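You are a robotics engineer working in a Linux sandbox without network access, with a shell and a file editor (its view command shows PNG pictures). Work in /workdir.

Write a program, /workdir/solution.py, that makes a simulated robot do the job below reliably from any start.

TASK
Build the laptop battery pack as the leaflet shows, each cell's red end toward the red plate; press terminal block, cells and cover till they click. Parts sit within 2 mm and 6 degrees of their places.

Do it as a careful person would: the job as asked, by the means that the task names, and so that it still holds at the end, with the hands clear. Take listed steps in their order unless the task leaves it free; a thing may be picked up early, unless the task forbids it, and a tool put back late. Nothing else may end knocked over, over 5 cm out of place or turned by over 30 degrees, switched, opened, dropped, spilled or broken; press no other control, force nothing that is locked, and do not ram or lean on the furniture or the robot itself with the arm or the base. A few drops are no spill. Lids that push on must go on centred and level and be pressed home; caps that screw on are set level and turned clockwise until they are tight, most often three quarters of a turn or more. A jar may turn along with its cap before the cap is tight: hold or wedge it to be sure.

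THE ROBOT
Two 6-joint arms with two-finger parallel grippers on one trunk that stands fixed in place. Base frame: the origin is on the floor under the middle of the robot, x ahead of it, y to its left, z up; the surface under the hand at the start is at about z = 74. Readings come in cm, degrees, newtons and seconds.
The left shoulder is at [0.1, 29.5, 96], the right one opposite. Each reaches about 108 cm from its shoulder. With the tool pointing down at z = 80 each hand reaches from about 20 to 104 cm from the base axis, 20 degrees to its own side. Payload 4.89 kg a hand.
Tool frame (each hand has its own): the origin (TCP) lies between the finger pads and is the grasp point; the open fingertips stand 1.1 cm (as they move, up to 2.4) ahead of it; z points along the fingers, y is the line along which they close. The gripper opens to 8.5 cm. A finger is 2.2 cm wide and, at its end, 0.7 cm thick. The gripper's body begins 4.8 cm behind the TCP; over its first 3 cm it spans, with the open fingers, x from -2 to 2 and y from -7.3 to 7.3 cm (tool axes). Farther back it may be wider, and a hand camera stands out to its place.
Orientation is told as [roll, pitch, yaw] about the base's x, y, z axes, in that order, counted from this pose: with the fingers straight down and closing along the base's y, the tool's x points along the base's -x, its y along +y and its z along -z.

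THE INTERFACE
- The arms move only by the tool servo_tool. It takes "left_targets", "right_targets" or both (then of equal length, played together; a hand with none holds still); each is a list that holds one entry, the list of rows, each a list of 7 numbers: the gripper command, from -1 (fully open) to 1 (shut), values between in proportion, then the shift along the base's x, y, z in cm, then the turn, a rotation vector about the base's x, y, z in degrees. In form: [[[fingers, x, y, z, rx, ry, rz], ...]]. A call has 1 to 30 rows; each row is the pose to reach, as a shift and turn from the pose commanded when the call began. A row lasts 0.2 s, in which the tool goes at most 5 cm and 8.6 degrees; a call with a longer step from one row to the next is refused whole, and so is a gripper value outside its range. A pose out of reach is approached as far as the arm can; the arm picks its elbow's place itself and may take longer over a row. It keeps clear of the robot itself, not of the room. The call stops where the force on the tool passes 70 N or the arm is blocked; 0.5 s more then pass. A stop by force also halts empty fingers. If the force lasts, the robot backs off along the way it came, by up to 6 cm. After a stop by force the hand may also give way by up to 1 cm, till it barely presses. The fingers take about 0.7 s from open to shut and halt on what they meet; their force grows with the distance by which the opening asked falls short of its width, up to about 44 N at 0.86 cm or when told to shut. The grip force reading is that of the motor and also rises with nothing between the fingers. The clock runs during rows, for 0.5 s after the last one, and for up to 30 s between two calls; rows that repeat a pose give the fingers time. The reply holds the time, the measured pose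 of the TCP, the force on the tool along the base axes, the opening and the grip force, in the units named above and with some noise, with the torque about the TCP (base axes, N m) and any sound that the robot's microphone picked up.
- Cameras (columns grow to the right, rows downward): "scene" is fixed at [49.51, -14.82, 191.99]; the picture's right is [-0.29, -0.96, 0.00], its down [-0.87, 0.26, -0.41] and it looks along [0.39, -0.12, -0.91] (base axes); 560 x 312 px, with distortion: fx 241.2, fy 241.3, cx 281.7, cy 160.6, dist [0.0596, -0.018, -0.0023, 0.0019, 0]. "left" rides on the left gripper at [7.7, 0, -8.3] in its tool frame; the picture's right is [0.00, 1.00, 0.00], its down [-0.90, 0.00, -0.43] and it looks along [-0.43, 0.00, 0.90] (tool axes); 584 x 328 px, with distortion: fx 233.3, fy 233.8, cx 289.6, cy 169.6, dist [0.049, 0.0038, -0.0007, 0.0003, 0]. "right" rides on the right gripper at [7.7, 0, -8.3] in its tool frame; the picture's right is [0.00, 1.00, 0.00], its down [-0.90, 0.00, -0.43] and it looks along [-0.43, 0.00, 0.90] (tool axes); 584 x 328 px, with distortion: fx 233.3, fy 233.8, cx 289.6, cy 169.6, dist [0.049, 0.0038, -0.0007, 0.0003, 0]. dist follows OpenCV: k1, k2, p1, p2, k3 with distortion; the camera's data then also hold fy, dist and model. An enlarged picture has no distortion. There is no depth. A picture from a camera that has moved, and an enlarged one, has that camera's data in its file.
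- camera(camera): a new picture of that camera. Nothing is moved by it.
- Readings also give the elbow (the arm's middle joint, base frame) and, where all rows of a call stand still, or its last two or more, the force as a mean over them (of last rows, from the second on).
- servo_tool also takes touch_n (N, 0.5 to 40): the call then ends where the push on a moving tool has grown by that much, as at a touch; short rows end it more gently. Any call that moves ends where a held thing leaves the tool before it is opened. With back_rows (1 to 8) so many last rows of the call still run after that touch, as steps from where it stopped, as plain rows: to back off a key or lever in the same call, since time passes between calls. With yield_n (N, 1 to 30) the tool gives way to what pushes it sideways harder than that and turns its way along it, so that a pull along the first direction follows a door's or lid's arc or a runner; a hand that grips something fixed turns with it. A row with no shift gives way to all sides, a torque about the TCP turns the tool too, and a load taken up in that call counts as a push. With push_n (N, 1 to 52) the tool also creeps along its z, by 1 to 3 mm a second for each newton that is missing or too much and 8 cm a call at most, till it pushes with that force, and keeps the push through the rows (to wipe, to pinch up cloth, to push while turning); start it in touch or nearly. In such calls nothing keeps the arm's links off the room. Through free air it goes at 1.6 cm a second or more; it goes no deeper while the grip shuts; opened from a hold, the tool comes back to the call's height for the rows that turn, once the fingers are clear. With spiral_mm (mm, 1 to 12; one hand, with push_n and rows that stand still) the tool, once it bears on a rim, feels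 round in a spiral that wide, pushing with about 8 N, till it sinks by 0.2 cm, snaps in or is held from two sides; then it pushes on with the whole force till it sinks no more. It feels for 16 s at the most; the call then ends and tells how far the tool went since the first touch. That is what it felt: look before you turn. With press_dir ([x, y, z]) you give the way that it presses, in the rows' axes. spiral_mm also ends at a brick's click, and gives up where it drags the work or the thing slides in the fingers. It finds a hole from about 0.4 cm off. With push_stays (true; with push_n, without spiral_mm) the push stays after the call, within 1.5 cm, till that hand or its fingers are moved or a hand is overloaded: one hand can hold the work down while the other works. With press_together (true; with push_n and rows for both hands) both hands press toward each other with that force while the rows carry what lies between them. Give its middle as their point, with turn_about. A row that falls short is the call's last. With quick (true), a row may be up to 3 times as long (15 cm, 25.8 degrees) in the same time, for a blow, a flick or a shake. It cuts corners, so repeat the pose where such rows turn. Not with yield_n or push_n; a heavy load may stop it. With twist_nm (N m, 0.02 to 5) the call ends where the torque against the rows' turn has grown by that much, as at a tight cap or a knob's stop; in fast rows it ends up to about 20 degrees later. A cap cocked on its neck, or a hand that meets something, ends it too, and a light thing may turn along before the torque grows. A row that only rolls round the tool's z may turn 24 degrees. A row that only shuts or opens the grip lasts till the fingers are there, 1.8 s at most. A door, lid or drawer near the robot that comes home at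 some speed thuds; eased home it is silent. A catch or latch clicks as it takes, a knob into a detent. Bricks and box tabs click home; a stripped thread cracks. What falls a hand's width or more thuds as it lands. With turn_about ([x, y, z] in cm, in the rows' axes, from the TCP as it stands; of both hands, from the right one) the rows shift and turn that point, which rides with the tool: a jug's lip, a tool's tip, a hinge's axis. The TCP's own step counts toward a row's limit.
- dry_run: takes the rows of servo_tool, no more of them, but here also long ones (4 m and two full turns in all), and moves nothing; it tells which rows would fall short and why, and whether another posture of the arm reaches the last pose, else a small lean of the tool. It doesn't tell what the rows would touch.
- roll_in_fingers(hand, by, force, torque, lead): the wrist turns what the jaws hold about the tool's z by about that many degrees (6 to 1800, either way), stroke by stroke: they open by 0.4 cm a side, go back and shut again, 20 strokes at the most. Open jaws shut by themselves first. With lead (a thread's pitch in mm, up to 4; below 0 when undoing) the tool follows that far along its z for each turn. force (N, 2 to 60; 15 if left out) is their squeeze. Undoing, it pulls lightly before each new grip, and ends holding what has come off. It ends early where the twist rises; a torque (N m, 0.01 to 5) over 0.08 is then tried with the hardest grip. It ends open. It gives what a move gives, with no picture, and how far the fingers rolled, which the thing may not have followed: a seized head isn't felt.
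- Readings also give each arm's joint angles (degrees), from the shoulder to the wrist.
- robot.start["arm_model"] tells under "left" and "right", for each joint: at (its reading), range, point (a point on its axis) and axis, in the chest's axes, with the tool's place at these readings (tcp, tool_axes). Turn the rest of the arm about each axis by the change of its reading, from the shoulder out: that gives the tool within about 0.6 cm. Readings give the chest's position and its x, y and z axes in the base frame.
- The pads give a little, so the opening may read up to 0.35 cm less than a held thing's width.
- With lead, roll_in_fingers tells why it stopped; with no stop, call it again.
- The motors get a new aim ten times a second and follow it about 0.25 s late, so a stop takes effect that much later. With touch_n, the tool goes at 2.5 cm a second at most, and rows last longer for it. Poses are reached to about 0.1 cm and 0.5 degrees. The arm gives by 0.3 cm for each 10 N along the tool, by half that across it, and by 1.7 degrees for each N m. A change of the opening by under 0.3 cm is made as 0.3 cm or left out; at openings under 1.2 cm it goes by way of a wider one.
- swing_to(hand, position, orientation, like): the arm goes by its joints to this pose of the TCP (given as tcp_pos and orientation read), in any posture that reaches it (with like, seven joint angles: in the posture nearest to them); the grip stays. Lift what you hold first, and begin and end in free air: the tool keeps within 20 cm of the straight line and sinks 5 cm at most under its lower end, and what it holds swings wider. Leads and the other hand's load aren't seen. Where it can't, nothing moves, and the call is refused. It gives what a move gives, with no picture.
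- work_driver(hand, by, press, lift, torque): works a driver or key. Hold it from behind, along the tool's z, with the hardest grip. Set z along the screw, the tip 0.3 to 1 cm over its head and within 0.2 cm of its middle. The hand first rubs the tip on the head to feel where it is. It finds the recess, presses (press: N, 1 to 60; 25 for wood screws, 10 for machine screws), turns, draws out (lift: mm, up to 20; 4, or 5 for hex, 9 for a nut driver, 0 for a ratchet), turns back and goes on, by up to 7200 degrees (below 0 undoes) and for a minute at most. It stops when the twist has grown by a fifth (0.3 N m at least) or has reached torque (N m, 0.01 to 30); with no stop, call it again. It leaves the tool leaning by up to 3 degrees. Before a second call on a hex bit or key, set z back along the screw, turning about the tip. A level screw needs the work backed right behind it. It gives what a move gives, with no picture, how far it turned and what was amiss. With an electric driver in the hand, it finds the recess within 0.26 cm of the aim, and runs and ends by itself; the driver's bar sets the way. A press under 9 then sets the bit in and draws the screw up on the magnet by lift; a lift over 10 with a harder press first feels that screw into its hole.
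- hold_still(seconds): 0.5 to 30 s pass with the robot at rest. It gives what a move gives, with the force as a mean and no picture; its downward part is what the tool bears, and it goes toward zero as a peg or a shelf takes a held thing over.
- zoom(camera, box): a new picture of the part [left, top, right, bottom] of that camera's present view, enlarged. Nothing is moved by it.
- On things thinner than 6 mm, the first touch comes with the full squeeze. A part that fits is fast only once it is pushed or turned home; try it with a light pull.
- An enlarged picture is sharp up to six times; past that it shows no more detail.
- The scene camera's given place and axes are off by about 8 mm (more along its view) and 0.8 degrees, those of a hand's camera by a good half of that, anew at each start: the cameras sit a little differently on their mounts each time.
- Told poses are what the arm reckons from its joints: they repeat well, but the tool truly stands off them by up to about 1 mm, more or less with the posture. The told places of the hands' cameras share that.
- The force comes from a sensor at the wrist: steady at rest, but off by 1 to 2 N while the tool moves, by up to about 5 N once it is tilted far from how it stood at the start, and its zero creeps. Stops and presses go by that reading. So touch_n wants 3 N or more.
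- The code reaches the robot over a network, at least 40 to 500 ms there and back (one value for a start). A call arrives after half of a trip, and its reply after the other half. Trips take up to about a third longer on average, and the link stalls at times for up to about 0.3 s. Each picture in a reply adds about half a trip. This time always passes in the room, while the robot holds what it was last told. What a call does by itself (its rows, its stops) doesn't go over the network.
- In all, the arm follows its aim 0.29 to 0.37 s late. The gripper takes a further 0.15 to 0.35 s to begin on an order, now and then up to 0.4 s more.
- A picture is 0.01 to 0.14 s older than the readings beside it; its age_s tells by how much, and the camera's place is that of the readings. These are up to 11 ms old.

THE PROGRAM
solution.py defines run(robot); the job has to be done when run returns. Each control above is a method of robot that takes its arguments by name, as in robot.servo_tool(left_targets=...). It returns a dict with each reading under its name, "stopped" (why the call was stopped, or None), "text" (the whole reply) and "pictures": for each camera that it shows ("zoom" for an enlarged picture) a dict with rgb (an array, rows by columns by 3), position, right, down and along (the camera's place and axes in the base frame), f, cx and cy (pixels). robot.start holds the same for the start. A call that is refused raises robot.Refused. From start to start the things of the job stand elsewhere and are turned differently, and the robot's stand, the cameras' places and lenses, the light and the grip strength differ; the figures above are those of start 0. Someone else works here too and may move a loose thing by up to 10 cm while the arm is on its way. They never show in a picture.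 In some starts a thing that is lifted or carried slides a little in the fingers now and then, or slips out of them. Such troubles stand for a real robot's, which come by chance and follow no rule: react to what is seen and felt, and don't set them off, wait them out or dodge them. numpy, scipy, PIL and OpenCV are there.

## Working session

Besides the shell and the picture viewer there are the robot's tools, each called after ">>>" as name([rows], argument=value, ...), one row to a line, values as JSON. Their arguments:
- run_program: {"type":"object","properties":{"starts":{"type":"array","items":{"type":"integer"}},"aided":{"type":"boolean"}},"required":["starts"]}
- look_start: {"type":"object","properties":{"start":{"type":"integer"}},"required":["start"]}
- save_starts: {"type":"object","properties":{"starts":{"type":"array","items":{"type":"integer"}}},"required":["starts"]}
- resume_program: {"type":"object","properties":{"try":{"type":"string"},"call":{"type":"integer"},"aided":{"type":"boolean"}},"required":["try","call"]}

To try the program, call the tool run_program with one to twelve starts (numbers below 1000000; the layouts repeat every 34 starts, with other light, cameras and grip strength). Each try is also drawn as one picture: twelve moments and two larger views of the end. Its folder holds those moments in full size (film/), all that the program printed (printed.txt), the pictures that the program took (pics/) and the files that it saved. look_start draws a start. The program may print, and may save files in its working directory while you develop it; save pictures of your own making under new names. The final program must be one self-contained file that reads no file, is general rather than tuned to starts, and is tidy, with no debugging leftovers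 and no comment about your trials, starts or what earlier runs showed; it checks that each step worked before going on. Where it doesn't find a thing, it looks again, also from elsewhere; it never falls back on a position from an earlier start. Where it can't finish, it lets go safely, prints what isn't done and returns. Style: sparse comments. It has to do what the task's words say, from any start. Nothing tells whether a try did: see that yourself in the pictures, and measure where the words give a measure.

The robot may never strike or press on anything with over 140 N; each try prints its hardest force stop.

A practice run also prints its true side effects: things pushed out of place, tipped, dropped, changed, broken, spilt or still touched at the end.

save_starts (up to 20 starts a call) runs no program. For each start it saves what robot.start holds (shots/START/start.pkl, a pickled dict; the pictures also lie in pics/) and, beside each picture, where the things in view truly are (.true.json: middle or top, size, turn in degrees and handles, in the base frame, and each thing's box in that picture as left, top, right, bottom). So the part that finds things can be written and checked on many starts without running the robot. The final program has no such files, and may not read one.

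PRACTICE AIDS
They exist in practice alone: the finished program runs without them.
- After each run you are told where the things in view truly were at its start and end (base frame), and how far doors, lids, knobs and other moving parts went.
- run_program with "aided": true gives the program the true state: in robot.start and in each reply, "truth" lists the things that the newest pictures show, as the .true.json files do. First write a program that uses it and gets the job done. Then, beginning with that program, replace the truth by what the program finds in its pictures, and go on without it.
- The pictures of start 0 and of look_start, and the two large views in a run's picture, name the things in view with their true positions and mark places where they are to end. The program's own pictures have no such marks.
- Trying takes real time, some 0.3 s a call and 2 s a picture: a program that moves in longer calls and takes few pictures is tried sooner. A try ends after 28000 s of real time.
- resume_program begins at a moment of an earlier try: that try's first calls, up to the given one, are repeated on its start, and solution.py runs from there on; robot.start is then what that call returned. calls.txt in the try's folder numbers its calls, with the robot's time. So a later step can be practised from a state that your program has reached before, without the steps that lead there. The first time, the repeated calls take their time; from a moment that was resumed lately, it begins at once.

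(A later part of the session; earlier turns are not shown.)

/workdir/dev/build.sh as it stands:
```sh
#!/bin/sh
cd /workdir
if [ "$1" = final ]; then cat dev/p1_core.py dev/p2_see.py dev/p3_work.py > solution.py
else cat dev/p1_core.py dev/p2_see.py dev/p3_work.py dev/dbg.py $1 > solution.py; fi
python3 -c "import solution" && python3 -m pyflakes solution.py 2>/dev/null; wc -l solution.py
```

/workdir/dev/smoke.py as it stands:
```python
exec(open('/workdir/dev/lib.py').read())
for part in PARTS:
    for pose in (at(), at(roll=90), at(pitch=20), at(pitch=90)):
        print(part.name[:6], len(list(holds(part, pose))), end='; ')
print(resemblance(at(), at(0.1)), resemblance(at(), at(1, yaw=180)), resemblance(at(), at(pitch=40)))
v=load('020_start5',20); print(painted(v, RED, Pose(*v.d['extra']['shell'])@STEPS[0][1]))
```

```bash
cd /workdir && sed -n 1,380p dev/p3_work.py
```

```text
# ---------------------------------------------------------------- choosing a hold

BITE = {CELL: 1.16, COVER: 0.95, BLOCK: 0.45}
AXES = np.r_[np.eye(3), -np.eye(3)]


class Hold:
    """A way to take a part, in the part's own frame. The z of face is the side that is to be up afterwards,
    its y the line of the jaws. use: "fit" it, "stand" it on edge with the other hand, "roll" it over or set it "aside"."""

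    def __init__(self, grip, face, width, slack, use):
        self.grip, self.face, self.width, self.use = grip, face, width, use
        self.opening = max(width + slack, 1.25)

    def centred(self, held):
        """The part's pose in the grip frame once the jaws have centred and squared it."""
        return Pose(held.p * (1, 0, 1), turned(swing(held.R @ self.face.R[:, 1], (0, 1, 0))) @ held.R)


def holds(part, pose):
    """Yields (effort, hold) for the ways to take a part that lies so."""
    for up, across, slack in product(AXES, AXES, (1.4, 0.6)):
        if (pose.R @ up)[2] < 0.55 or up @ across:
            continue
        face = Pose((0, 0, 0), np.c_[np.cross(across, up), across, up])
        length, width, height = 2 * np.abs(face.R.T @ part.half)
        if width > 7:
            continue
        tips, tight = at(z=tip_depth(width)), 0.5 * (slack < 1)
        proper = up[2] > 0 and across[0 if part is BLOCK else 1] != 0
        shifts = np.array([0, -0.5, 0.5, -1, 1, -1.7, 1.7][:7 if part is CELL else 5]) * max(0.5, length * 0.17)
        if height < 0.5:
            shifts = np.r_[shifts, 0.6 - length / 2, length / 2 - 0.6]
        rolls = (0, -3, 3, -6, 6) if part is COVER else (0,)
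        for shift, lean, roll in product(shifts, (0, -10, 10, -25, 25), rolls):
            bite = min(BITE.get(part, 0.7), height - 0.05) - 1.1 * abs(np.sin(np.radians(lean)))
            grip = face @ at(shift, 0, height / 2 - bite, 0, lean, roll) @ tips
            use = "aside"
            if proper and abs(lean) <= 10 and (part is not BLOCK or shift == lean == 0):
                use = "fit"
            elif height < 0.5 and across[2] and lean == 0 and length / 2 - shift > 2.6:
                use = "stand"
            effort = 6 * (1 - up[2]) + 6 * (use == "aside") + 0.3 * abs(shift) + 0.06 * abs(lean) + 0.4 * abs(roll)
            yield effort + tight + 0.05 * (pose @ grip).tilt, Hold(grip, face, width, slack, use)
        if height < 0.5:
            # A corner of the fingertips reaches down between ribs.
            grip = face @ at(0, 0, 0.05 - height / 2, 0, 40) @ at(-1.1) @ tips
            yield 15.5 + tight, Hold(grip, face, width, slack, "aside")
        if part is BLOCK:
            # Taken with the hand leaning one way and set down leaning the other, it rolls onto its next side.
            for lean in (55, -35):
                side, (sine, cosine) = np.sign(lean), np.abs(at(yaw=lean).R[1, :2])
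                x, z = max(1.1 * cosine + 0.1, length - 0.75), max(1.1 * sine + 0.1, height - 0.75)
                grip = face @ at(side * (x - length / 2), 0, z - height / 2, 0, lean) @ tips
                after = face @ at(pitch=90 * side)
                yield 6 * (1 - after.R[2, 2]) + 7.5 + tight, Hold(grip, after, width, slack, "roll")


def surface(part):
    """Points all over a part and along a cell's axis, in its own frame."""
    if part is CELL:
        ring = [(0, 0)] + [(CELL_RADIUS * np.cos(a), CELL_RADIUS * np.sin(a)) for a in np.radians(np.arange(0, 360, 20))]
        return np.array([(x, y, z) for x in np.linspace(-1, 1, 18) * part.half[0] for y, z in ring])
    points = np.array(list(product(*(np.linspace(-h, h, int(h / 0.2) + 2) for h in part.half))))
    return points[(np.abs(points) > part.half - 1e-6).any(1)]


def shell_surface():
    along, across = np.arange(-11.3, 13.4, 0.35), np.arange(-2.25, 3.3, 0.35)
    return np.array([(x, y, 0) for x in np.arange(-12.5, 14.6, 0.5) for y in np.arange(-3.2, 4.3, 0.5)]
                    + [(x, y, RIB_TOP) for x in along for y in (-2.25, 0, 2.25, 3.2) if x < 10.3 or y not in (0, 2.25)]
                    + [(x, y, RIB_TOP) for x in (-11.3, 13.3) for y in across if x < 0 or abs(y - SHELL_MIDDLE[1]) > 1.4]
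                    + [(x, y, RIB_TOP) for x in along[along > 12] for y in (-0.95, 1.9)]
                    + [(x, y, 1.5) for x in (-11.0, 13.0) for y in (-1.9, 2.85)])


def resemblance(grip, other):
    """How likely a grip is to fail where the other one did."""
    same_line = abs(grip.R[:, 1] @ other.R[:, 1]) > 0.9 and grip.R[:, 2] @ other.R[:, 2] > 0.88
    return 0.5 * grip.near(other, 0.3, 5) + 0.5 * same_line * np.exp(-np.sum((grip.p - other.p) ** 2) / 6)


def finger_corners(opening):
    boxes = [(low + high) / 2 + corners(1, 1, -1, 1) * (high - low) / 2 for low, high in finger_boxes(opening)]
    return np.concatenate([box * (1, side, 1) for box in boxes for side in (-1, 1)])


def room_for(grip, openings, cloud):
    """How near the fingers come to these points; below 0 where they would be in the way."""
    q = grip.inv() @ cloud
    q[:, 1] = np.abs(q[:, 1])
    room = 1.0
    for low, high in (box for opening in openings for box in finger_boxes(opening)):
        room = np.maximum(low - q, q - high).max(1).min(initial=room)
    return room


# ---------------------------------------------------------------- the job

STEPS = [(RED, at(10.5, 0.05, 0.85, 90)), (BLUE, at(-10.5, 0.05, 0.85, 90)),
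         (LINK, at(3.5, 0.05, 0.85, 90)), (LINK, at(-3.5, 0.05, 0.85, 90)),
         (BOARD, at(0, CHANNEL_Y, 0.85)), (BLOCK, at(12.75, 0.475, 0.75, 90)),
         *((CELL, at(bay * PLATE_PITCH, row * ROW_Y, 0.92)) for row in (1, -1) for bay in (-1, 0, 1)),
         (COVER, at(*SHELL_MIDDLE, 1.45))]
PARTS = (COVER, CELL, RED, BLUE, LINK, BOARD, BLOCK)
CLICKING = (BLOCK, CELL, COVER)
CARRY_HEIGHT = 3.3
TURNING_ROOM = ((-22, -14), (28, 6))
MAP_SCALE = 4
PARKED = at(40, 38, 112)
ARM_LEEWAY = 2.0
HAND_POINTS = [(-8, 0, 9), (0, -4.5, 6), (0, 4.5, 6), (0, 0, 1)]


class Missed(Exception):
    """A try that did not work out; it can be made again."""


class Blocked(Missed):
    """The part would not go into its seat."""


class Unseated(Missed):
    """The part was let go at its seat but does not sit in it."""


def alike(part, pose):
    """The poses in which a part is as good as in this one."""
    return [pose] if part in CLICKING else [pose, pose @ at(yaw=180)]


def follow_marks(view, shell):
    """The shell's pose, brought up to date by those of its marks that the view shows."""
    rows, misses = [np.diag([0.2, 0.2, 3.0])], [np.zeros(3)]
    for point, ray in read_marks(view, shell):
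        eye, way = shell.inv() @ view.camera.p, shell.R.T @ view.camera.R @ (*ray, 1)
        rows.append([[1, 0, -point[1]], [0, 1, point[0]]])
        misses.append((eye - way * eye[2] / way[2] - point)[:2])
    x, y, turn = np.linalg.lstsq(np.concatenate(rows), np.concatenate(misses), rcond=None)[0]
    return shell @ at(x, y, 0, np.degrees(turn))


def in_hand(part, held, view):
    """The held part's pose in the grip frame, after whatever sliding the view shows."""
    grip, views = view.grip, [view.unmasked()]
    firm, share = track(part, grip @ held, views, (0.01, 0.05, 0.01, 0.1, 0.1, 0.3), (0.25, 0.12), grip.R)
    slid, better = track(part, firm, views, (0.15, 0.002, 0.2, 0.1, 6, 0.05), (0.4, 0.25, 0.12), grip.R)
    return grip.inv() @ (slid if better > share + 0.12 else firm)


def lies_in(part, pose, seat):
    """Whether a part lies so near its seat that it needs no more than a press."""
    if part not in CLICKING:
        return any(pose.near(way, 0.17, 5) for way in alike(part, seat))
    off = seat.inv() @ pose
    return np.hypot(*off.p[:2]) < 0.3 and off.p[2] < 0.6 and np.linalg.norm(seat.turn_to(pose)) < 6


class Builder:
    def __init__(self, robot):
        self.hand, self.helper = Hand(robot, "right"), Hand(robot, "left")
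        self.shell = self.points = self.clutter = self.load = None
        self.leads = {part: [] for part in PARTS}
        self.done, self.landed, self.bad_grips = [], [], []
        self.unseated = self.bumps = 0

    @property
    def bench_z(self):
        return self.shell.p[2] - FLOOR

    def inward(self, pose):
        """The pose, drawn in to where the hand can turn without its camera meeting anything."""
        x, y, z = self.shell.inv() @ pose.p
        return Pose(self.shell @ (*np.clip((x, y), *TURNING_ROOM), z), pose.R)

    def clearance(self, points):
        """How far these points stay from the wall, the leaflet, the shelf and the boxes on the bench."""
        x, y, z = (self.shell.inv() @ points).T
        shelf, boxes = np.max([28.5 - x, 27 + y, z - 15.5], axis=0), np.max([28 + x, 11 - y, z - 12], axis=0)
        return np.min([57 - x, 19 + 0.7 * z - y, shelf, boxes])

    def arm_intrudes(self, grip):
        """How far the wrist or the forearm comes into the space that is kept clear round the furniture."""
        limbs = self.hand.limbs(grip)
        return max(8 - self.clearance(limbs), self.shell.p[2] + 11 - limbs[:, 2].min(), 0)

    def intrudes(self, grip):
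        return max(4 - self.clearance(grip @ HAND_POINTS), self.arm_intrudes(grip))

    def sticks_out(self, grip):
        """How far the camera stands beyond the open part of the bench; much more where anything intrudes."""
        camera = (self.shell.inv() @ self.hand.camera_at(grip).p)[:2]
        return float(np.linalg.norm(camera - np.clip(camera, (-27, -22), (44, 12))) + 12 * self.intrudes(grip))

    def go(self, *poses, hand=None, **options):
        if (hand or self.hand).move(*poses, **options):
            self.bumps += 1
            raise (Missed if self.bumps < 5 else Failed)("the hand met something on its way")

    def go_clear(self, *poses, step=4.0):
        """Goes through the poses, on the way higher up if the arm needs that to pass the furniture."""
        hand = self.hand
        for rise in (0, 4, 8, 12):
            way = [pose.raised(rise) for pose in poses] + [poses[-1]]
            if max(self.arm_intrudes(hand.posed(aim)) for aim in hand.steps(map(hand.numbers, way), step)) < ARM_LEEWAY:
                break
        self.go(*way, step=step)

    def travel(self, pose):
        """Empty-handed: up, across and down."""
        hand = self.hand
        start = hand.commanded
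        height = max(self.bench_z + 7, min(start.p[2], pose.p[2]))
        way = [p.raised(max(height - p.p[2], 0)) for p in (start, pose)]
        if abs(hand.numbers(pose)[5] - hand.aim[5]) > 25:
            way[1:1] = [self.inward(p) for p in way]
        self.go_clear(*way, pose)

    def lift(self, height):
        self.hand.move(self.hand.commanded @ at(z=height), step=1.5)

    def outlook(self, point, distance):
        """A pose that looks down on a point, leaning out where that is far."""
        for pitch in range(14, -31, -4):
            grip = self.hand.facing(point, 0, pitch, distance)
            if self.hand.reaches(grip, 1.6):
                break
        return grip

    def survey(self, close=False):
        """Looks the bench over; notes where it is bare and, for each kind of part, where one seems to lie."""
        hand, views = self.hand, []
        hand.aim_fingers(1.4)
        columns, rows, distance = ((-22, -4, 14, 32), (-16, -4, 9), 27) if close else ((-17, 21), (-12, 9), 37)
        if (self.shell.inv() @ hand.pose.p)[0] > 0:
            columns = columns[::-1]
        for k, x in enumerate(columns):
            for y in rows[::-1 if k % 2 else 1]:
                middle = at(*(self.shell @ (x, y, -FLOOR)))
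                self.travel(self.outlook(middle @ (distance / 6, 0, 0), distance))
                views.append(hand.look(middle @ corners(0.38 * distance, 0.65 * distance)))
        area = (self.shell @ at(6, -1.5, -FLOOR), 38, 21.5)
        rgb, self.points, seen = mosaic(views, *area, MAP_SCALE)
        shade = np.log(cv2.blur(rgb, (3, 3)) + 6)
        shade -= np.median(shade, axis=(0, 1))
        self.clutter = np.float32(~seen | (np.ptp(shade, axis=2) > 0.13) | (np.abs(shade[..., 1]) > 0.4))
        self.clutter[self.beneath(self.shell @ at(*SHELL_MIDDLE), (13.5, 3.6))] = 3.0
        for part in PARTS:
            found = spot(part, views, *area) if self.wanted(part) else []
            self.leads[part] = sorted(((self.rank(part, pose, score), pose) for score, pose in found), key=lambda lead: -lead[0])

    def beneath(self, pose, half):
        return (np.abs(pose.levelled().inv() @ self.points)[..., :2] < half).all(2)

    def rank(self, part, pose, score):
        """Discounts look-alikes. Of several, one on the shell goes first, then the cell that could soonest roll off the bench."""
        x, y, _ = self.shell.inv() @ pose.p
        in_line = part is CELL and abs(pose.R[:, 0] @ self.shell.R[:, 1]) < 0.2
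        if any(kind is part and np.hypot((x - seat.p[0]) / (2.5 if in_line else 1), y - seat.p[1]) < 1.0
               for kind, seat in self.done + self.landed):
            return 0.0
        on_shell = abs(x - SHELL_MIDDLE[0]) < 15.0 and abs(y - SHELL_MIDDLE[1]) < 3.6
        if part in (CELL, LINK) and on_shell:
            return 1.5 * score
        if part is CELL:
            return min(score, 0.7) - 0.002 * y
        other = COVER if part is BLOCK else CELL
        on_other = any(value > 0.65 and (np.abs(lead.inv() @ pose.p) < other.half + (0, 0, 9)).all()
                       for value, lead in self.leads[other])
        return score * (0.6 if y > 16.5 or on_other or part is BLOCK and on_shell else 1.0)

    def is_fitted(self, pose):
        """Whether a part that is in its seat already takes up this place."""
        return any((np.abs((self.shell @ seat).inv() @ pose.p) < part.half + 0.2).all() for part, seat in self.done + self.landed)

    def wanted(self, part):
        """The seats for this kind of part that are still to be filled."""
        return [seat for kind, seat in STEPS if kind is part and (kind, seat) not in self.done]

    def solid(self):
        """Points on the shell and on the parts in it."""
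        return self.shell @ np.concatenate([shell_surface()] + [seat @ surface(part) for part, seat in self.done + self.landed])

    def identify(self, part, views, rough, *hints):
        seats = [self.shell @ seat for kind, seat in STEPS if kind is part]
        near = [seat for seat in seats if np.linalg.norm((seat.p - rough.p)[:2]) < 2.5]
        return recognise(part, views, rough, [*hints, *near], self.bench_z, self.solid())

    def obstacles(self, near, views):
        """Points on the shell and on the parts around this place."""
        cloud = [self.solid()]
        for part in PARTS:
            for score, pose in self.leads[part][:len(self.wanted(part))]:
                if score > 0.5 and 0.7 < np.linalg.norm((pose.p - near)[:2]) < part.half[0] + 7:
                    seen, share = track(part, pose, views, (0.5, 0.5, 0.4, 1, 3, 5)) if views else (pose, 0)
                    cloud.append((seen if share > 0.6 else pose) @ surface(part))
        cloud = np.concatenate(cloud)
        return cloud[np.linalg.norm(cloud - near, axis=1) < 11]

    def feasible(self, pose, options):
        """Yields (effort, hold) for those holds on a part lying so that the arm can take clear of the bench."""
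        hand = self.hand
        for effort, hold in options:
            grip = pose @ hold.grip
            rise = max(self.bench_z + 0.06 - (grip @ finger_corners(hold.width))[:, 2].min(), 0)
            grip = grip.raised(rise)
            hold.grip = pose.inv() @ grip
            if (rise < 0.5 and hand.camera_at(grip).p[2] > self.bench_z + 4.3
                    and all(hand.reaches(p, 0.4) and self.arm_intrudes(p) < ARM_LEEWAY for p in (grip, grip @ at(z=3.5)))):
                yield effort + 4 * rise + 0.25 * self.sticks_out(grip) + 0.006 * abs(grip.yaw), hold

    def awkwardness(self, part, pose):
        """The least effort of a hold that gets a part lying so nearer to being fitted."""
        useful = (option for option in holds(part, pose) if option[1].use != "aside")
        return min((effort for effort, _ in self.feasible(pose, useful)), default=50.0)

    def choose_hold(self, part, pose, views, stay=False):
        """The easiest hold that leaves the fingers room."""
        options = [(effort + (stay and not self.hand.pose.near(pose @ hold.grip @ at(z=3.5), 1.5, 15))
                    + 6 * sum(resemblance(pose @ hold.grip, bad) for bad in self.bad_grips), hold)
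                   for effort, hold in self.feasible(pose, holds(part, pose))]
        if not options:
            raise Missed(f"the {part.name} is out of reach")
        cloud, best = self.obstacles(pose.p, views), (np.inf, None)
        for effort, hold in sorted(options, key=lambda option: option[0]):
            if effort > best[0]:
                break
            room = room_for(pose @ hold.grip, (hold.opening, hold.width), cloud)
            effort += 6 * max(0.25 - room, 0) + 10 * (room < 0)
            if effort < best[0]:
                best = (effort, hold)
        return best[1]

    def examine(self, part, pose):
        """Looks at a part from one side or two; gives the views, its pose and how well they agree."""
        hand, views, seen = self.hand, [], pose
        side = np.sign(at(yaw=pose.yaw).R[:, 1] @ (self.shell.p - pose.p)) or 1.0
        grips = [[at(*pose.p[:2], self.bench_z + 10.5, pose.yaw) @ at(0, y * side, 0, turn) @ at(2) for y in (9, -8, 16)]
                 for turn in (0, 180)]
        first, second, spare = min(grips, key=lambda g: 0.01 * abs(g[0].yaw) + self.sticks_out(g[0]))
        hand.aim_fingers(1.4)
        for station in (first, spare if self.intrudes(second) else second):
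            self.travel(hand.within_reach(station))
            views.append(hand.look(pose @ part.box(2.0), self.shell))
            seen, share = self.identify(part, views, pose, seen)
            if share < 0.25 or share > 0.8 and part in CLICKING and seen.tilt < 5 and lowest(part, seen) < self.bench_z + 0.25:
                break
        return views, seen, share

    def approach(self, part, pose):
        """Gives the part's pose and a hold on it, from just above it. One that has fallen into a seat is left there."""
        hand = self.hand
        sides, pose, share = self.examine(part, pose)
        views = sides
        for _ in range(4):
            if part is not COVER and self.is_fitted(pose):
                break
            for seat in self.wanted(part):
                if share > 0.45 and lies_in(part, pose, self.shell @ seat) and self.unseated < 3:
                    self.landed.append((part, seat))
                    return None
            if share < (0.65 if part is BLOCK else 0.5) or agreement(part, pose, views[-1:]) < 0.3:
                break
            hold = self.choose_hold(part, pose, views, stay=views != sides)
            above = pose @ hold.grip @ at(z=3.5)
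            hand.aim_fingers(hold.opening)
            if views != sides and hand.pose.near(above, 1.5, 15):
                return pose, hold
            try:
                self.travel(above)
            except Missed:
                self.bad_grips.append(pose @ hold.grip)
                raise
            views = sides + [hand.look(pose @ part.box(2.0 if part is CELL else 1.2), self.shell)]
            pose, share = self.identify(part, views, pose)
        return None

    def find(self, part, seat):
```

```bash
cd /workdir && sed -n 380,725p dev/p3_work.py
```

```text
    def find(self, part, seat):
        """Follows the leads to such a part, looking the bench over anew when they come to nothing."""
        tried = []
        for search, tries in (("known", 1), ("wide", 2), ("wide", 4), ("close", 6), ("close", 6)):
            if search != "known":
                self.survey(search == "close")
            leads = self.leads[part]
            leads.sort(key=lambda lead: -lead[0] * 0.7 ** sum(np.linalg.norm(lead[1].p - place) < 2.5 for place in tried))
            for _ in range(tries):
                found = None
                if (part, seat) not in self.landed and leads and leads[0][0] > 0:
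                    tried.append(leads[0][1].p)
                    found = self.approach(part, leads.pop(0)[1])
                if found or (part, seat) in self.landed:
                    return found
        raise Failed(f"the {part.name} was not found")

    def take(self, part, pose, hold):
        """Grips the part and lifts it; gives its pose in the grip frame."""
        hand, grip = self.hand, pose @ hold.grip
        flat = part not in CLICKING and abs(hold.face.R[1, 2]) > 0.5
        hand.follow_reading()
        self.go(grip @ at(z=2.0))
        if hand.touch(grip @ at(z=-0.3 * flat), 4.0, 0.3) and flat:
            hand.press(3.0)
        if hand.pose.near(grip, 0.3 + 0.1 * flat, 3):
            if hand.grasp(hold.width, flat * (hold.width - 0.45)):
                held = hold.centred(hand.pose.inv() @ pose)
                self.load = (part, held, hold)
                if not hand.touch(hand.commanded @ at(z=1.2), 15.0, 0.4):
                    if lowest(part, pose) < self.bench_z + 0.25 and pose.tilt < 3:
                        self.clutter[self.beneath(pose, part.half[:2] + 1.0)] = 0.0
                    return held
            hand.set_opening(hold.opening)
        self.bad_grips.append(grip)
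        raise Missed(f"the {part.name} was not gripped")

    def crowding(self, half_x, half_y):
        """For each point of the bench, how much stands within these distances of it."""
        return cv2.blur(self.clutter, (int(2 * half_x * MAP_SCALE) | 1, int(2 * half_y * MAP_SCALE) | 1))

    def route(self, part, start, end):
        """Where to turn and where to come in from, so that a part that slips is likely to fall on bare mat."""
        places = (self.shell.inv() @ self.points)[..., :2]
        turns = places[::4, ::4].reshape(-1, 2)
        turns = turns[(np.clip(turns, *TURNING_ROOM) == turns).all(1)]
        start_xy, end_xy = ((self.shell.inv() @ pose.p)[:2] for pose in (start, end))
        passing, turning = (self.crowding(k * part.half[0] + 1, k * part.half[0] + 1) for k in (0.5, 0.85))

        def look_up(values, xy):
            column, row = np.moveaxis(np.round((xy - places[0, 0]) * MAP_SCALE).astype(int), -1, 0)
            return values[np.clip(row, 0, values.shape[0] - 1), np.clip(column, 0, values.shape[1] - 1)]

        def leg(a, b):
            along = a + (b - a) * np.linspace(0, 1, 25)[:, None, None]
            return (look_up(passing, along).mean(0) + 0.12) * np.linalg.norm(b - a, axis=-1) / 3.0

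        rows, options = abs(wrap(end.yaw - start.yaw)) / 8 + 1, []
        for lane in (-5.5, 6.5):
            beside = np.array([end_xy[0], lane])
            cost = leg(start_xy, turns) + rows * look_up(turning, turns) + leg(turns, beside) + leg(beside[None], end_xy)
            options.append((cost.min(), turns[cost.argmin()], beside))
        return [self.shell @ (*xy, 0) for xy in min(options, key=lambda option: option[0])[1:]]

    def carry(self, part, held, goal, into_shell=False):
        """Takes the held part, just clear of everything, to above the goal."""
        start, end = (p.raised(max(self.bench_z + CARRY_HEIGHT - lowest(part, p), 0)) for p in (self.hand.commanded @ held, goal))
        stops = [(self.inward(start).p, start), (self.inward(end).p, end)]
        if into_shell:
            turn, beside = (end.p, end.p) if part is COVER else self.route(part, start, end)
            stops = [(turn, start), (turn, end), (beside, end)]
        way = [start, *(Pose((*place[:2], max(start.p[2], end.p[2])), pose.R) for place, pose in stops), end]
        self.go_clear(*(self.hand.within_reach(p @ held.inv()) for p in way[:-1]), end @ held.inv(), step=3.0)
        return end

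    def let_go(self, width):
        self.hand.set_opening(max(1.4, width + 0.45))
        self.lift(4.0)

    def free_spot(self, half_x, half_y, effort):
        """The point that has bare mat this far around it at the least effort, and the whole effort there."""
        x, y = np.moveaxis(self.shell.inv() @ self.points, -1, 0)[:2]
        effort = (effort + 64 * half_x * half_y * self.crowding(half_x, half_y)
                  + 3 * np.maximum(np.abs(x - 3) - 24, 0) + 3 * np.maximum(np.abs(y + 3) - 11, 0))
        return self.points[np.unravel_index(effort.argmin(), effort.shape)], effort.min()

    def set_aside(self, part, held, hold):
        """Puts the held part down on bare mat, where it can be taken properly."""
        hand = self.hand
        now = hand.commanded @ held
        distance = np.linalg.norm((self.points - now.p)[..., :2], axis=2)
        far = np.maximum(np.linalg.norm((self.points - hand.shoulder)[..., :2], axis=2) - 80, 0)
        effort, ways = 0.1 * distance + 20 * (distance < 3) + far, []
        for _ in range(6):
            place, bother = self.free_spot(part.half[0] + 1.8, part.half[1] + 2.6, effort)
            effort = effort + 100 * (np.linalg.norm(self.points - place, axis=2) < 7)
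            for turn in range(0, 360, 30):
                way = at(*place, self.shell.yaw + turn) @ hold.face.inv()
                way = way.raised(self.bench_z - lowest(part, way))
                if part is BLOCK or abs(way.R[:, 0] @ self.shell.R[:, 1]) < 0.3:
                    grip = way @ held.inv()
                    fails = not hand.reaches(grip.raised(4)) or self.arm_intrudes(grip @ at(z=2)) > ARM_LEEWAY
                    ways.append((bother + 300 * fails + 3 * self.sticks_out(grip) + 4 * self.awkwardness(part, way)
                                 + 0.02 * np.linalg.norm(now.turn_to(way)), way))
        goal = min(ways, key=lambda option: option[0])[1]
        self.carry(part, held, goal)
        self.go(goal.raised(1.0) @ held.inv(), step=1.5)
        hand.touch(goal.raised(-0.6) @ held.inv())
        self.let_go(hold.width + 0.5)
        self.leads[part].insert(0, (2.0, goal))

    def stand_on_edge(self, part, held, hold):
        """The left hand takes the end of a part that lay flat and rolls it a quarter turn; the right takes it anew."""
        hand, helper, thickness = self.hand, self.helper, 2 * part.half[1]
        far = sum(np.maximum(np.linalg.norm((self.points - h.shoulder)[..., :2], axis=2) - reach, 0)
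                  for h, reach in ((hand, 78), (helper, 90)))
        place, _ = self.free_spot(3.5, 3.5, 10 * far + 0.1 * np.linalg.norm(self.points - hand.pose.p, axis=2))
        heading = np.degrees(np.arctan2(*(helper.shoulder - place)[1::-1]))
        self.carry(part, held, at(*place[:2], self.bench_z + 6, heading, -35) @ hold.face.inv())
        end = at(part.half[0] - min(0.45 * part.half[0], 2.0) + tip_depth(thickness), pitch=90)
        side = min((90, -90), key=lambda turn: (hand.pose @ held @ hold.face @ end @ at(yaw=turn) @ (-1, 0, 0))[0])
        end = end @ at(yaw=side)
        try:
            helper.aim_fingers(1.7)
            back = hand.pose @ held @ hold.face @ end @ at(z=4)
            self.go(back @ at(z=10), back, hand=helper)
            now = hand.pose @ in_hand(part, held, hand.look(hand.pose @ held @ part.box(1.0))) @ hold.face
            if helper.touch(now @ end, 6.0, 0.5) or not helper.grasp(thickness):
                raise Missed(f"the {part.name} was not handed over")
            self.let_go(hold.width + 0.3)
            self.go(helper.commanded @ at(yaw=side), hand=helper)
            hold = Hold(at(-0.3, 0, part.half[2] - 0.7 + tip_depth(thickness)), at(), thickness, 1.4, "fit")
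            hand.aim_fingers(hold.opening)
            self.go(now @ hold.grip @ at(z=2.0))
            if hand.touch(now @ hold.grip, 6.0, 0.5) or not hand.grasp(thickness):
                raise Missed(f"the {part.name} was not handed back")
            held = hold.centred(hand.pose.inv() @ now)
            self.load = (part, held, hold)
        finally:
            helper.set_opening(1.7)
            helper.move(helper.commanded @ at(z=14), PARKED)
        return held, hold

    def feel_in(self, grip, along, clear, depth):
        """Lowers the held part in small steps and shifts it wherever something bears it. Gives the grip that went in."""
        for shift in (0, 0.05, -0.05, 0.11, -0.11, 0.17, -0.17, 0.24, -0.24):
            way = Pose(grip.p + shift * along, grip.R)
            free = self.hand.load_at(way.raised(clear))
            heights = np.linspace(clear - 0.25, depth, int((clear - 0.25 - depth) / 0.11) + 2)
            if all(self.hand.load_at(way.raised(height)) - free < 2.2 for height in heights):
                return way
            self.go(way.raised(clear + 0.05))
        return None

    def close_over(self, grip):
        """Lowers the held cover, jiggles it under a light push till it is over all four corner posts, and presses."""
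        hand, middle, clicks = self.hand, grip.p, self.hand.clicks
        hand.touch(grip.raised(-0.3))
        for size in (1.0, 1.3, 1.6, 1.9):
            height = hand.pose.p[2] - grip.p[2]
            if height < 0.28:
                break
            if height > 0.75:
                # Its front wall stands on the plates.
                middle = middle - 0.07 * self.shell.R[:, 1]
            here = Pose((*middle[:2], hand.pose.p[2]), grip.R)
            sway = size * np.sin(np.outer(np.linspace(0, 2 * np.pi, 29)[1:], (1, 2, 0, 5))) * (0.15, 0.12, 0, 0.6)
            hand.play([hand.numbers(p) for p in (*(here @ at(*row) for row in sway), here)], push_n=6.0)
        if hand.pose.p[2] - grip.p[2] < 0.55:
            hand.press(25.0)
        return hand.clicks > clicks or hand.pose.p[2] - grip.p[2] < 0.15

    def lower(self, part, grip):
        """Lowers the held part into its seat; whether it went in. Cells and block fit tightly."""
        hand, (along, across, _) = self.hand, self.shell.R.T
        rim = 1.7 if part is CELL else 0.9 if part is COVER else RIB_TOP
        hand.follow_reading()
        self.go(grip.raised(hand.aim[2] - grip.p[2]), grip.raised(rim + 0.6), step=1.5)
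        if part is COVER:
            return self.close_over(grip)
        if part is CELL:
            depth = np.clip(self.shell.p[2] + 1.85 - (grip @ finger_corners(2 * CELL_RADIUS))[:, 2].min(), 0, 1.25)
            return self.feel_in(grip, along, rim + 0.4, depth) is not None
        if part is BLOCK:
            # First between the pocket's sides, then past its low back wall; its outer sill has a lead-in.
            grip = self.feel_in(Pose(grip.p + 0.05 * along, grip.R), across, rim + 0.4, 0.6)
            grip = grip and self.feel_in(grip, along, 0.65, 0.2)
            if grip is None:
                return False
        hand.touch(grip.raised(-0.3), *((3.0, 0.15) if part is BLOCK else ()))
        if hand.pose.p[2] - grip.p[2] > 0.3 and part is not BLOCK:
            hand.play([hand.aim] * 3, push_n=9.0, spiral_mm=3.0)
        return hand.pose.p[2] - grip.p[2] < 0.3

    def insert(self, part, seat, held, hold):
        hand = self.hand
        seat = min(alike(part, seat), key=lambda s: abs((self.shell @ s @ held.inv()).yaw))
        hover = self.carry(part, held, self.shell @ seat, into_shell=True)
        for _ in range(3):
            view = hand.look(np.r_[hand.pose @ held @ part.box(0.6), self.shell @ seat @ corners(3, 3)])
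            held, self.shell = in_hand(part, held, view), follow_marks(view, self.shell)
            if self.lower(part, self.shell @ seat @ held.inv()):
                self.let_go(hold.width)
                return
            self.go(hover @ held.inv(), step=1.0)
        raise Blocked(f"the {part.name} did not go in")

    def press(self, part, seat, along, force):
        """Presses on a seated part with shut fingers; gives how far it then stands above its seat."""
        hand = self.hand
        top = (self.shell @ seat @ (along, 0, part.half[2])) + (0, 0, tip_depth(0))
        tips = min((at(*top, self.shell.yaw + turn) for turn in (0, 180)), key=lambda p: abs(wrap(p.yaw - hand.pose.yaw)))
        hand.aim_fingers(0)
        self.travel(tips.raised(2.0))
        hand.touch(tips.raised(-0.5), 4.0, 0.4)
        if hand.pose.p[2] - tips.p[2] > 0.3:
            hand.press(10.0)
        if -0.3 < hand.pose.p[2] - tips.p[2] < 0.55:
            hand.press(force)
        height = hand.pose.p[2] - tips.p[2]
        self.lift(3.0)
        return height

    def press_home(self, part, seat, clicks):
        for force in (26.0, 38.0):
            height = self.press(part, seat, 0, force)
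            if not -0.4 < height < 0.05:
                raise Unseated(f"the {part.name} does not lie at its depth")
            if self.hand.clicks > clicks:
                break
        else:
            print(f"No click was heard from the {part.name}, though it lies at its full depth.")
        if part is COVER:
            for along in (-10, 10):
                self.press(part, seat, along, 26.0)

    def sits(self, part, seat):
        """Whether a picture shows the part in its seat."""
        hand, goal = self.hand, self.shell @ seat
        yaw = min((goal.yaw + turn for turn in ((90, 270) if part is BLOCK else (0, 180))), key=lambda a: abs(wrap(a - hand.pose.yaw)))
        grip = at(*goal.p[:2], self.shell.p[2] + (18 if part is COVER else 9), yaw)
        if part not in CLICKING:
            grip = grip @ at(0, 8 if (grip.inv() @ self.shell.p)[1] > 0 else -8, 0)
        hand.aim_fingers(8.5 if part in CLICKING else 1.4)
        self.travel(grip)
        view = hand.look(np.r_[goal @ part.box(1.0), goal @ corners(4, 4)], self.shell)
        self.shell = follow_marks(view, self.shell)
        goal = self.shell @ seat
        pose, share = track(part, goal, [view], (0.1, 0.1, 0.03, 1, 0.3, 1), (0.25, 0.12))
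        return share > 0.45 and pose.near(goal, 0.3, 8)

    def inspect(self):
        """Looks the pack over from above and strikes off what has left its seat; whether anything has."""
        hand, missing = self.hand, [step for step in self.done if step[0] is not BLOCK]
        hand.aim_fingers(8.5)
        for x in (0, -6, 6):
            if missing:
                self.travel(self.outlook(self.shell @ (x, 1.5, 0), 22))
                view = hand.look(self.shell @ corners(11.5, 3.5, 0, 2))
                missing = [(part, seat) for part, seat in missing if painted(view, part, self.shell @ seat) < 0.3]
        for step in missing:
            print(f"The {step[0].name} has left its seat.")
            self.done.remove(step)
        return bool(missing)

    def unload(self):
        """Frees the hand: on bare mat if it can, else on whatever is below."""
        hand = self.hand
        try:
            if hand.holding:
                self.set_aside(*self.load)
        except (Dropped, Missed, Failed):
            if hand.holding:
                hand.empty_below = None
                hand.touch(hand.commanded.raised(self.bench_z + 2 - hand.pose.p[2]))
                self.let_go(hand.opening)
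        hand.move(hand.commanded.raised(4.0), step=1.5)

    def attempt(self, part, seat, clicks):
        """One go at a step; False where the part was only set aside for a better hold."""
        found = self.find(part, seat)
        self.landed = [step for step in self.landed if step != (part, seat)]
        if found:
            pose, hold = found
            held = self.take(part, pose, hold)
            if hold.use in ("roll", "aside"):
                self.set_aside(part, held, hold)
                return False
            if hold.use == "stand":
                held, hold = self.stand_on_edge(part, held, hold)
            self.insert(part, seat, held, hold)
        if part in CLICKING:
            self.press_home(part, seat, clicks)
        if found and not self.sits(part, seat):
            raise Unseated(f"the {part.name} is not in its seat")
        return True

    def fit(self, part, seat):
        """Does a step, unless it turns out that an earlier one has to be done again."""
        clicks, self.bad_grips, self.unseated = self.hand.clicks, [], 0
        for _ in range(18):
            try:
                if self.attempt(part, seat, clicks):
                    self.done.append((part, seat))
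                    return
            except (Dropped, Missed, self.hand.robot.Refused) as trouble:
                print(str(trouble) or f"the {part.name} slipped out of the fingers", "- trying again")
                over_seat = np.linalg.norm((self.hand.pose.p - self.shell @ seat.p)[:2]) < 3
                self.unload()
                self.unseated += isinstance(trouble, Unseated)
                self.leads[part] = [(1.0, self.shell @ seat)] if over_seat or isinstance(trouble, (Unseated, Blocked)) else []
                if isinstance(trouble, Blocked) and self.inspect():
                    return
        raise Failed(f"the {part.name} could not be fitted")

    def build(self):
        hand = self.hand
        self.helper.move(PARKED)
        hand.move(at(*hand.aim[:2], 112))
        self.shell = calibrate(hand)
        for _ in range(2 * len(STEPS)):
            part, seat = next(step for step in STEPS if step not in self.done)
            if part is not COVER or not self.inspect():
                self.fit(part, seat)
            if len(self.done) == len(STEPS):
                return
        raise Failed("parts keep leaving their seats")

    def withdraw(self):
        self.unload()
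        self.hand.aim_fingers(8.5)
        self.hand.move(self.hand.within_reach(self.hand.commanded.raised(12.0)))


def run(robot):
    builder = Builder(robot)
    try:
        builder.build()
        print("The battery pack is built.")
    except Exception as trouble:
        print(f"Stopped: {trouble}. Not fitted:", ", ".join(step[0].name for step in STEPS if step not in builder.done))
    builder.withdraw()
```

```bash
cd /workdir && dev/build.sh && time python3 dev/smoke.py 2>&1 | tail -20; cat dev/rep.sh; cat dev/dbg.py | head -80
```

```text
1654 solution.py
cover 500; cover 500; cover 500; cover 1000; cell 280; cell 280; cell 280; cell 280; plus p 200; plus p 288; plus p 200; plus p 200; minus  200; minus  288; minus  200; minus  200; link p 200; link p 288; link p 200; link p 200; protec 100; protec 144; protec 100; protec 200; termin 216; termin 216; termin 216; termin 216; 0.9991673607254694 0.42324086244530706 0.0
0.0
#!/bin/sh
# short report of a run's logs
for d in /workdir/runs/$1_start*; do echo "== ${d##*/} $(grep -c ===== $d/log.txt) steps, $(grep -c "heard: snap" $d/log.txt) snaps; sits: $(grep 'sits' $d/log.txt | sed 's/.*) \([0-9.]*\) .*/\1/' | tr '\n' ' ')"
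awk '/=====/{step=$4" "$5} /trying again|No click|left its|feel_in|Stopped|dbg error|sits False|lower False|aside|stand |marks|  ! /{ if ($0 !~ /heard: snap/) print "  " step ":" $0 }' $d/log.txt | sed 's/; the commanded pose is now the measured one//; s/  */ /g; s/stopped in //' | cut -c1-${2:-150}; done


# ---- debugging hooks (dev builds only)
import pickle as _pk, sys as _sys, time as _time
np.set_printoptions(precision=2, suppress=True, linewidth=160)
Pose.__repr__ = lambda s: "(%.2f %.2f %.2f | %.1f %.1f %.1f)" % (*s.p, *Rotation.from_matrix(s.R).as_euler('xyz',degrees=True))
import builtins as _bi, warnings as _w
_w.filterwarnings("ignore", message="Gimbal")
def print(*a):
    with open('log.txt', 'a') as f: _bi.print(*a, file=f)
    if a and str(a[0]).startswith(('Stopped', 'The battery')) or 'trying again' in str(a[-1]) or 'No click' in str(a[0]) or 'left its' in str(a[0]): _bi.print(*a)
_n = [0]; EXTRA = {}; B = []; TR = [[]]
_NM = {RED: ('red plus plate', 90), BLUE: ('blue minus plate', 90), LINK: ('yellow link plate', 90), BOARD: ('protection board', 0), BLOCK: ('white terminal block', 90), CELL: ('lithium cell', 0), COVER: ('battery pack cover', 0)}
def _truth(part, pose):
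    c = [t for t in TR[0] if t['name'] == _NM[part][0]]
    if not c: return ''
    t = min(c, key=lambda t: np.linalg.norm(t['centre'] - pose.p))
    return 'true-est %s yaw %.1f tilt %s' % (pose.R.T @ (t['centre'] - pose.p), (wrap(t['yaw'] + _NM[part][1] - pose.yaw) + 90) % 180 - 90 if part not in CLICKING else wrap(t['yaw'] + _NM[part][1] - pose.yaw), t.get('tilt'))
def _t(): return '[%.0f v%d]' % (B[0].hand.reply['time'], _n[0])
_zoom = Hand.zoom
def _z(self, box, *a):
    v = _zoom(self, box, *a)
    f = _sys._getframe(1); names = []
    while f and len(names) < 5:
        names.append(f.f_code.co_name); f = f.f_back
    _n[0] += 1
    v.n = _n[0]
    pic = self.reply["pictures"]["zoom"]
    tag = [n for n in names if n not in ("look", "<listcomp>")][0]
    TR[0] = self.reply.get("truth") or []
    if B and B[0].shell is not None: EXTRA['shell'] = (B[0].shell.p, B[0].shell.R); EXTRA['done'] = len(B[0].done)
    _pk.dump(dict(pic=pic, corr=(self.correction.p, self.correction.R), grip=(v.grip.p, v.grip.R), width=self.opening, cast=self.cast,
                  truth=self.reply.get("truth"), names=names, t=self.reply["time"], extra=dict(EXTRA)), open("v%03d_%s.pkl" % (_n[0], tag), "wb"))
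    return v
Hand.zoom = _z
_note = Hand.note
def _nt(self, reply):
    _note(self, reply)
    s = reply.get("stopped")
    keys = tuple(f"{side}_{k}" for side in ("left", "right") for k in ("tcp_pos", "orientation", "wrist_force", "ft_torque", "width", "grasp_force", "joint", "elbow")) + ("left joints", "right joints", "left_mean", "right_mean")
    extra = [l for l in reply["text"].split("\n") if l and not l.startswith(keys + ("chest", "time", "truth")) and not (s and s[:30] in l) and "picture" not in l[:60] and "so far" not in l and "times; it has" not in l]
    if (s and "as much as was asked" not in s) or extra: print("      !", "[%.0f]" % self.reply["time"], (s or "")[:130], [e[:260] for e in extra])
Hand.note = _nt
def _wrap(cls, name, after, before=None):
    old = getattr(cls, name) if cls else globals()[name]
    def new(*a, **k):
        try:
            if before: before(*a, **k)
        except Exception as e: print('dbg error', name, repr(e))
        r = old(*a, **k)
        try:
            if after: after(r, *a, **k)
        except Exception as e: print('dbg error', name, repr(e))
        return r
    setattr(cls, name, new) if cls else globals().__setitem__(name, new)
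EXTRA_T = [None]
_wrap(None, 'track', lambda r, *a, **k: EXTRA_T.__setitem__(0, r))
_wrap(None, 'painted', lambda r, view, part, pose: print('      painted', part.name, '%.2f' % r))
_wrap(Builder, '__init__', lambda r, s, robot: B.append(s))
_wrap(None, 'calibrate', lambda r, h: print('shell', r, 'corr', h.correction, 'cast', h.cast, [(np.round(r.inv() @ t['centre'], 2), t['yaw']) for t in TR[0] if 'shell' in t['name']]))
_wrap(Builder, 'fit', None, lambda s, part, seat: print(_t(), '=====', len(s.done), part.name))
_wrap(Builder, 'survey', lambda r, s, *a: print(_t(), 'survey', ' '.join('%s:%s' % (p.name[:4], ','.join('%.2f' % l[0] for l in s.leads[p][:len(s.wanted(p)) + 1])) for p in PARTS)))
def _rb(part, views, rough, *a): EXTRA['part'] = part.name; EXTRA['rough'] = (rough.p, rough.R)
_wrap(None, 'recognise', lambda r, part, views, rough, *a: print(_t(), ' rec%d' % len(views), B[0].shell.inv() @ r[0], '%.2f' % r[1], _truth(part, r[0])), _rb)
def _tb(s, part, pose, hold): print(_t(), ' hold', hold.grip, 'open %.2f' % hold.opening, hold.use, 'yaw %.0f' % (pose @ hold.grip).yaw)
def _ta(r, s, part, pose, hold): print(_t(), ' taken', '%.2f' % s.hand.opening); EXTRA['held'] = (r.p, r.R); EXTRA['part'] = part.name
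_wrap(Builder, 'take', _ta, _tb)
_wrap(None, 'in_hand', lambda r, part, held, view: print(_t(), ' inhand', held.inv() @ r, _truth(part, view.grip @ r)))
_wrap(None, 'follow_marks', lambda r, view, shell: r.near(shell, .1, .3) or print('      marks %d' % len(read_marks(view, shell)), shell.inv() @ r, [np.round(r.inv() @ t['centre'], 2) for t in TR[0] if 'shell' in t['name']]))
_wrap(Builder, 'lower', lambda r, s, part, grip, *a: print(_t(), ' lower', r, grip.inv() @ s.hand.pose, s.hand.read('wrist_force')))
_wrap(Hand, 'press', lambda r, s, force: print('      press %.0f z %.2f' % (force, s.pose.p[2] - (B[0].shell.p[2] if B[0].shell else 74.63)), s.read('wrist_force'), s.read('ft_torque')))
_wrap(Builder, 'press', lambda r, s, *a: print(_t(), ' pressed %.2f' % r))
_wrap(Builder, 'sits', lambda r, s, part, seat: print(_t(), ' sits', r, (s.shell @ seat).inv() @ EXTRA_T[0][0], '%.2f' % EXTRA_T[0][1], _truth(part, s.shell @ seat)))
_wrap(Builder, 'set_aside', lambda r, s, part, *a: print(_t(), ' aside', s.shell.inv() @ s.leads[part][0][1]))
_wrap(Builder, 'route', lambda r, s, part, start, end: print('      route', *[np.round((s.shell.inv() @ p)[:2]) for p in (start.p, *r, end.p)]))
_wrap(Hand, 'grasp', lambda r, s, *a: s.side == 'left' and print(_t(), ' left grasp', r, s.opening, s.read('wrist_force'), s.pose, s.commanded, s.read('joint angles')))
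_wrap(Builder, 'stand_on_edge', lambda r, s, part, *a: print(_t(), ' stood', r[0], s.hand.opening))
_wrap(Builder, 'feel_in', lambda r, s, grip, along, clear, depth: (r is grip or r is None or abs((r.p - grip.p) @ along) > .01) and print(_t(), ' feel_in shift', clear, r and '%.2f' % ((r.p - grip.p) @ along)))
_wrap(Hand, 'touch', lambda r, s, pose, *a: r and s.pose.p[2] - pose.p[2] > 0.9 and print(_t(), ' ! early touch %.2f' % (s.pose.p[2] - pose.p[2]), s.read('wrist_force'), s.read('ft_torque')))
_pl = Hand.play
real	0m3.456s
user	0m3.400s
sys	0m0.255s
```

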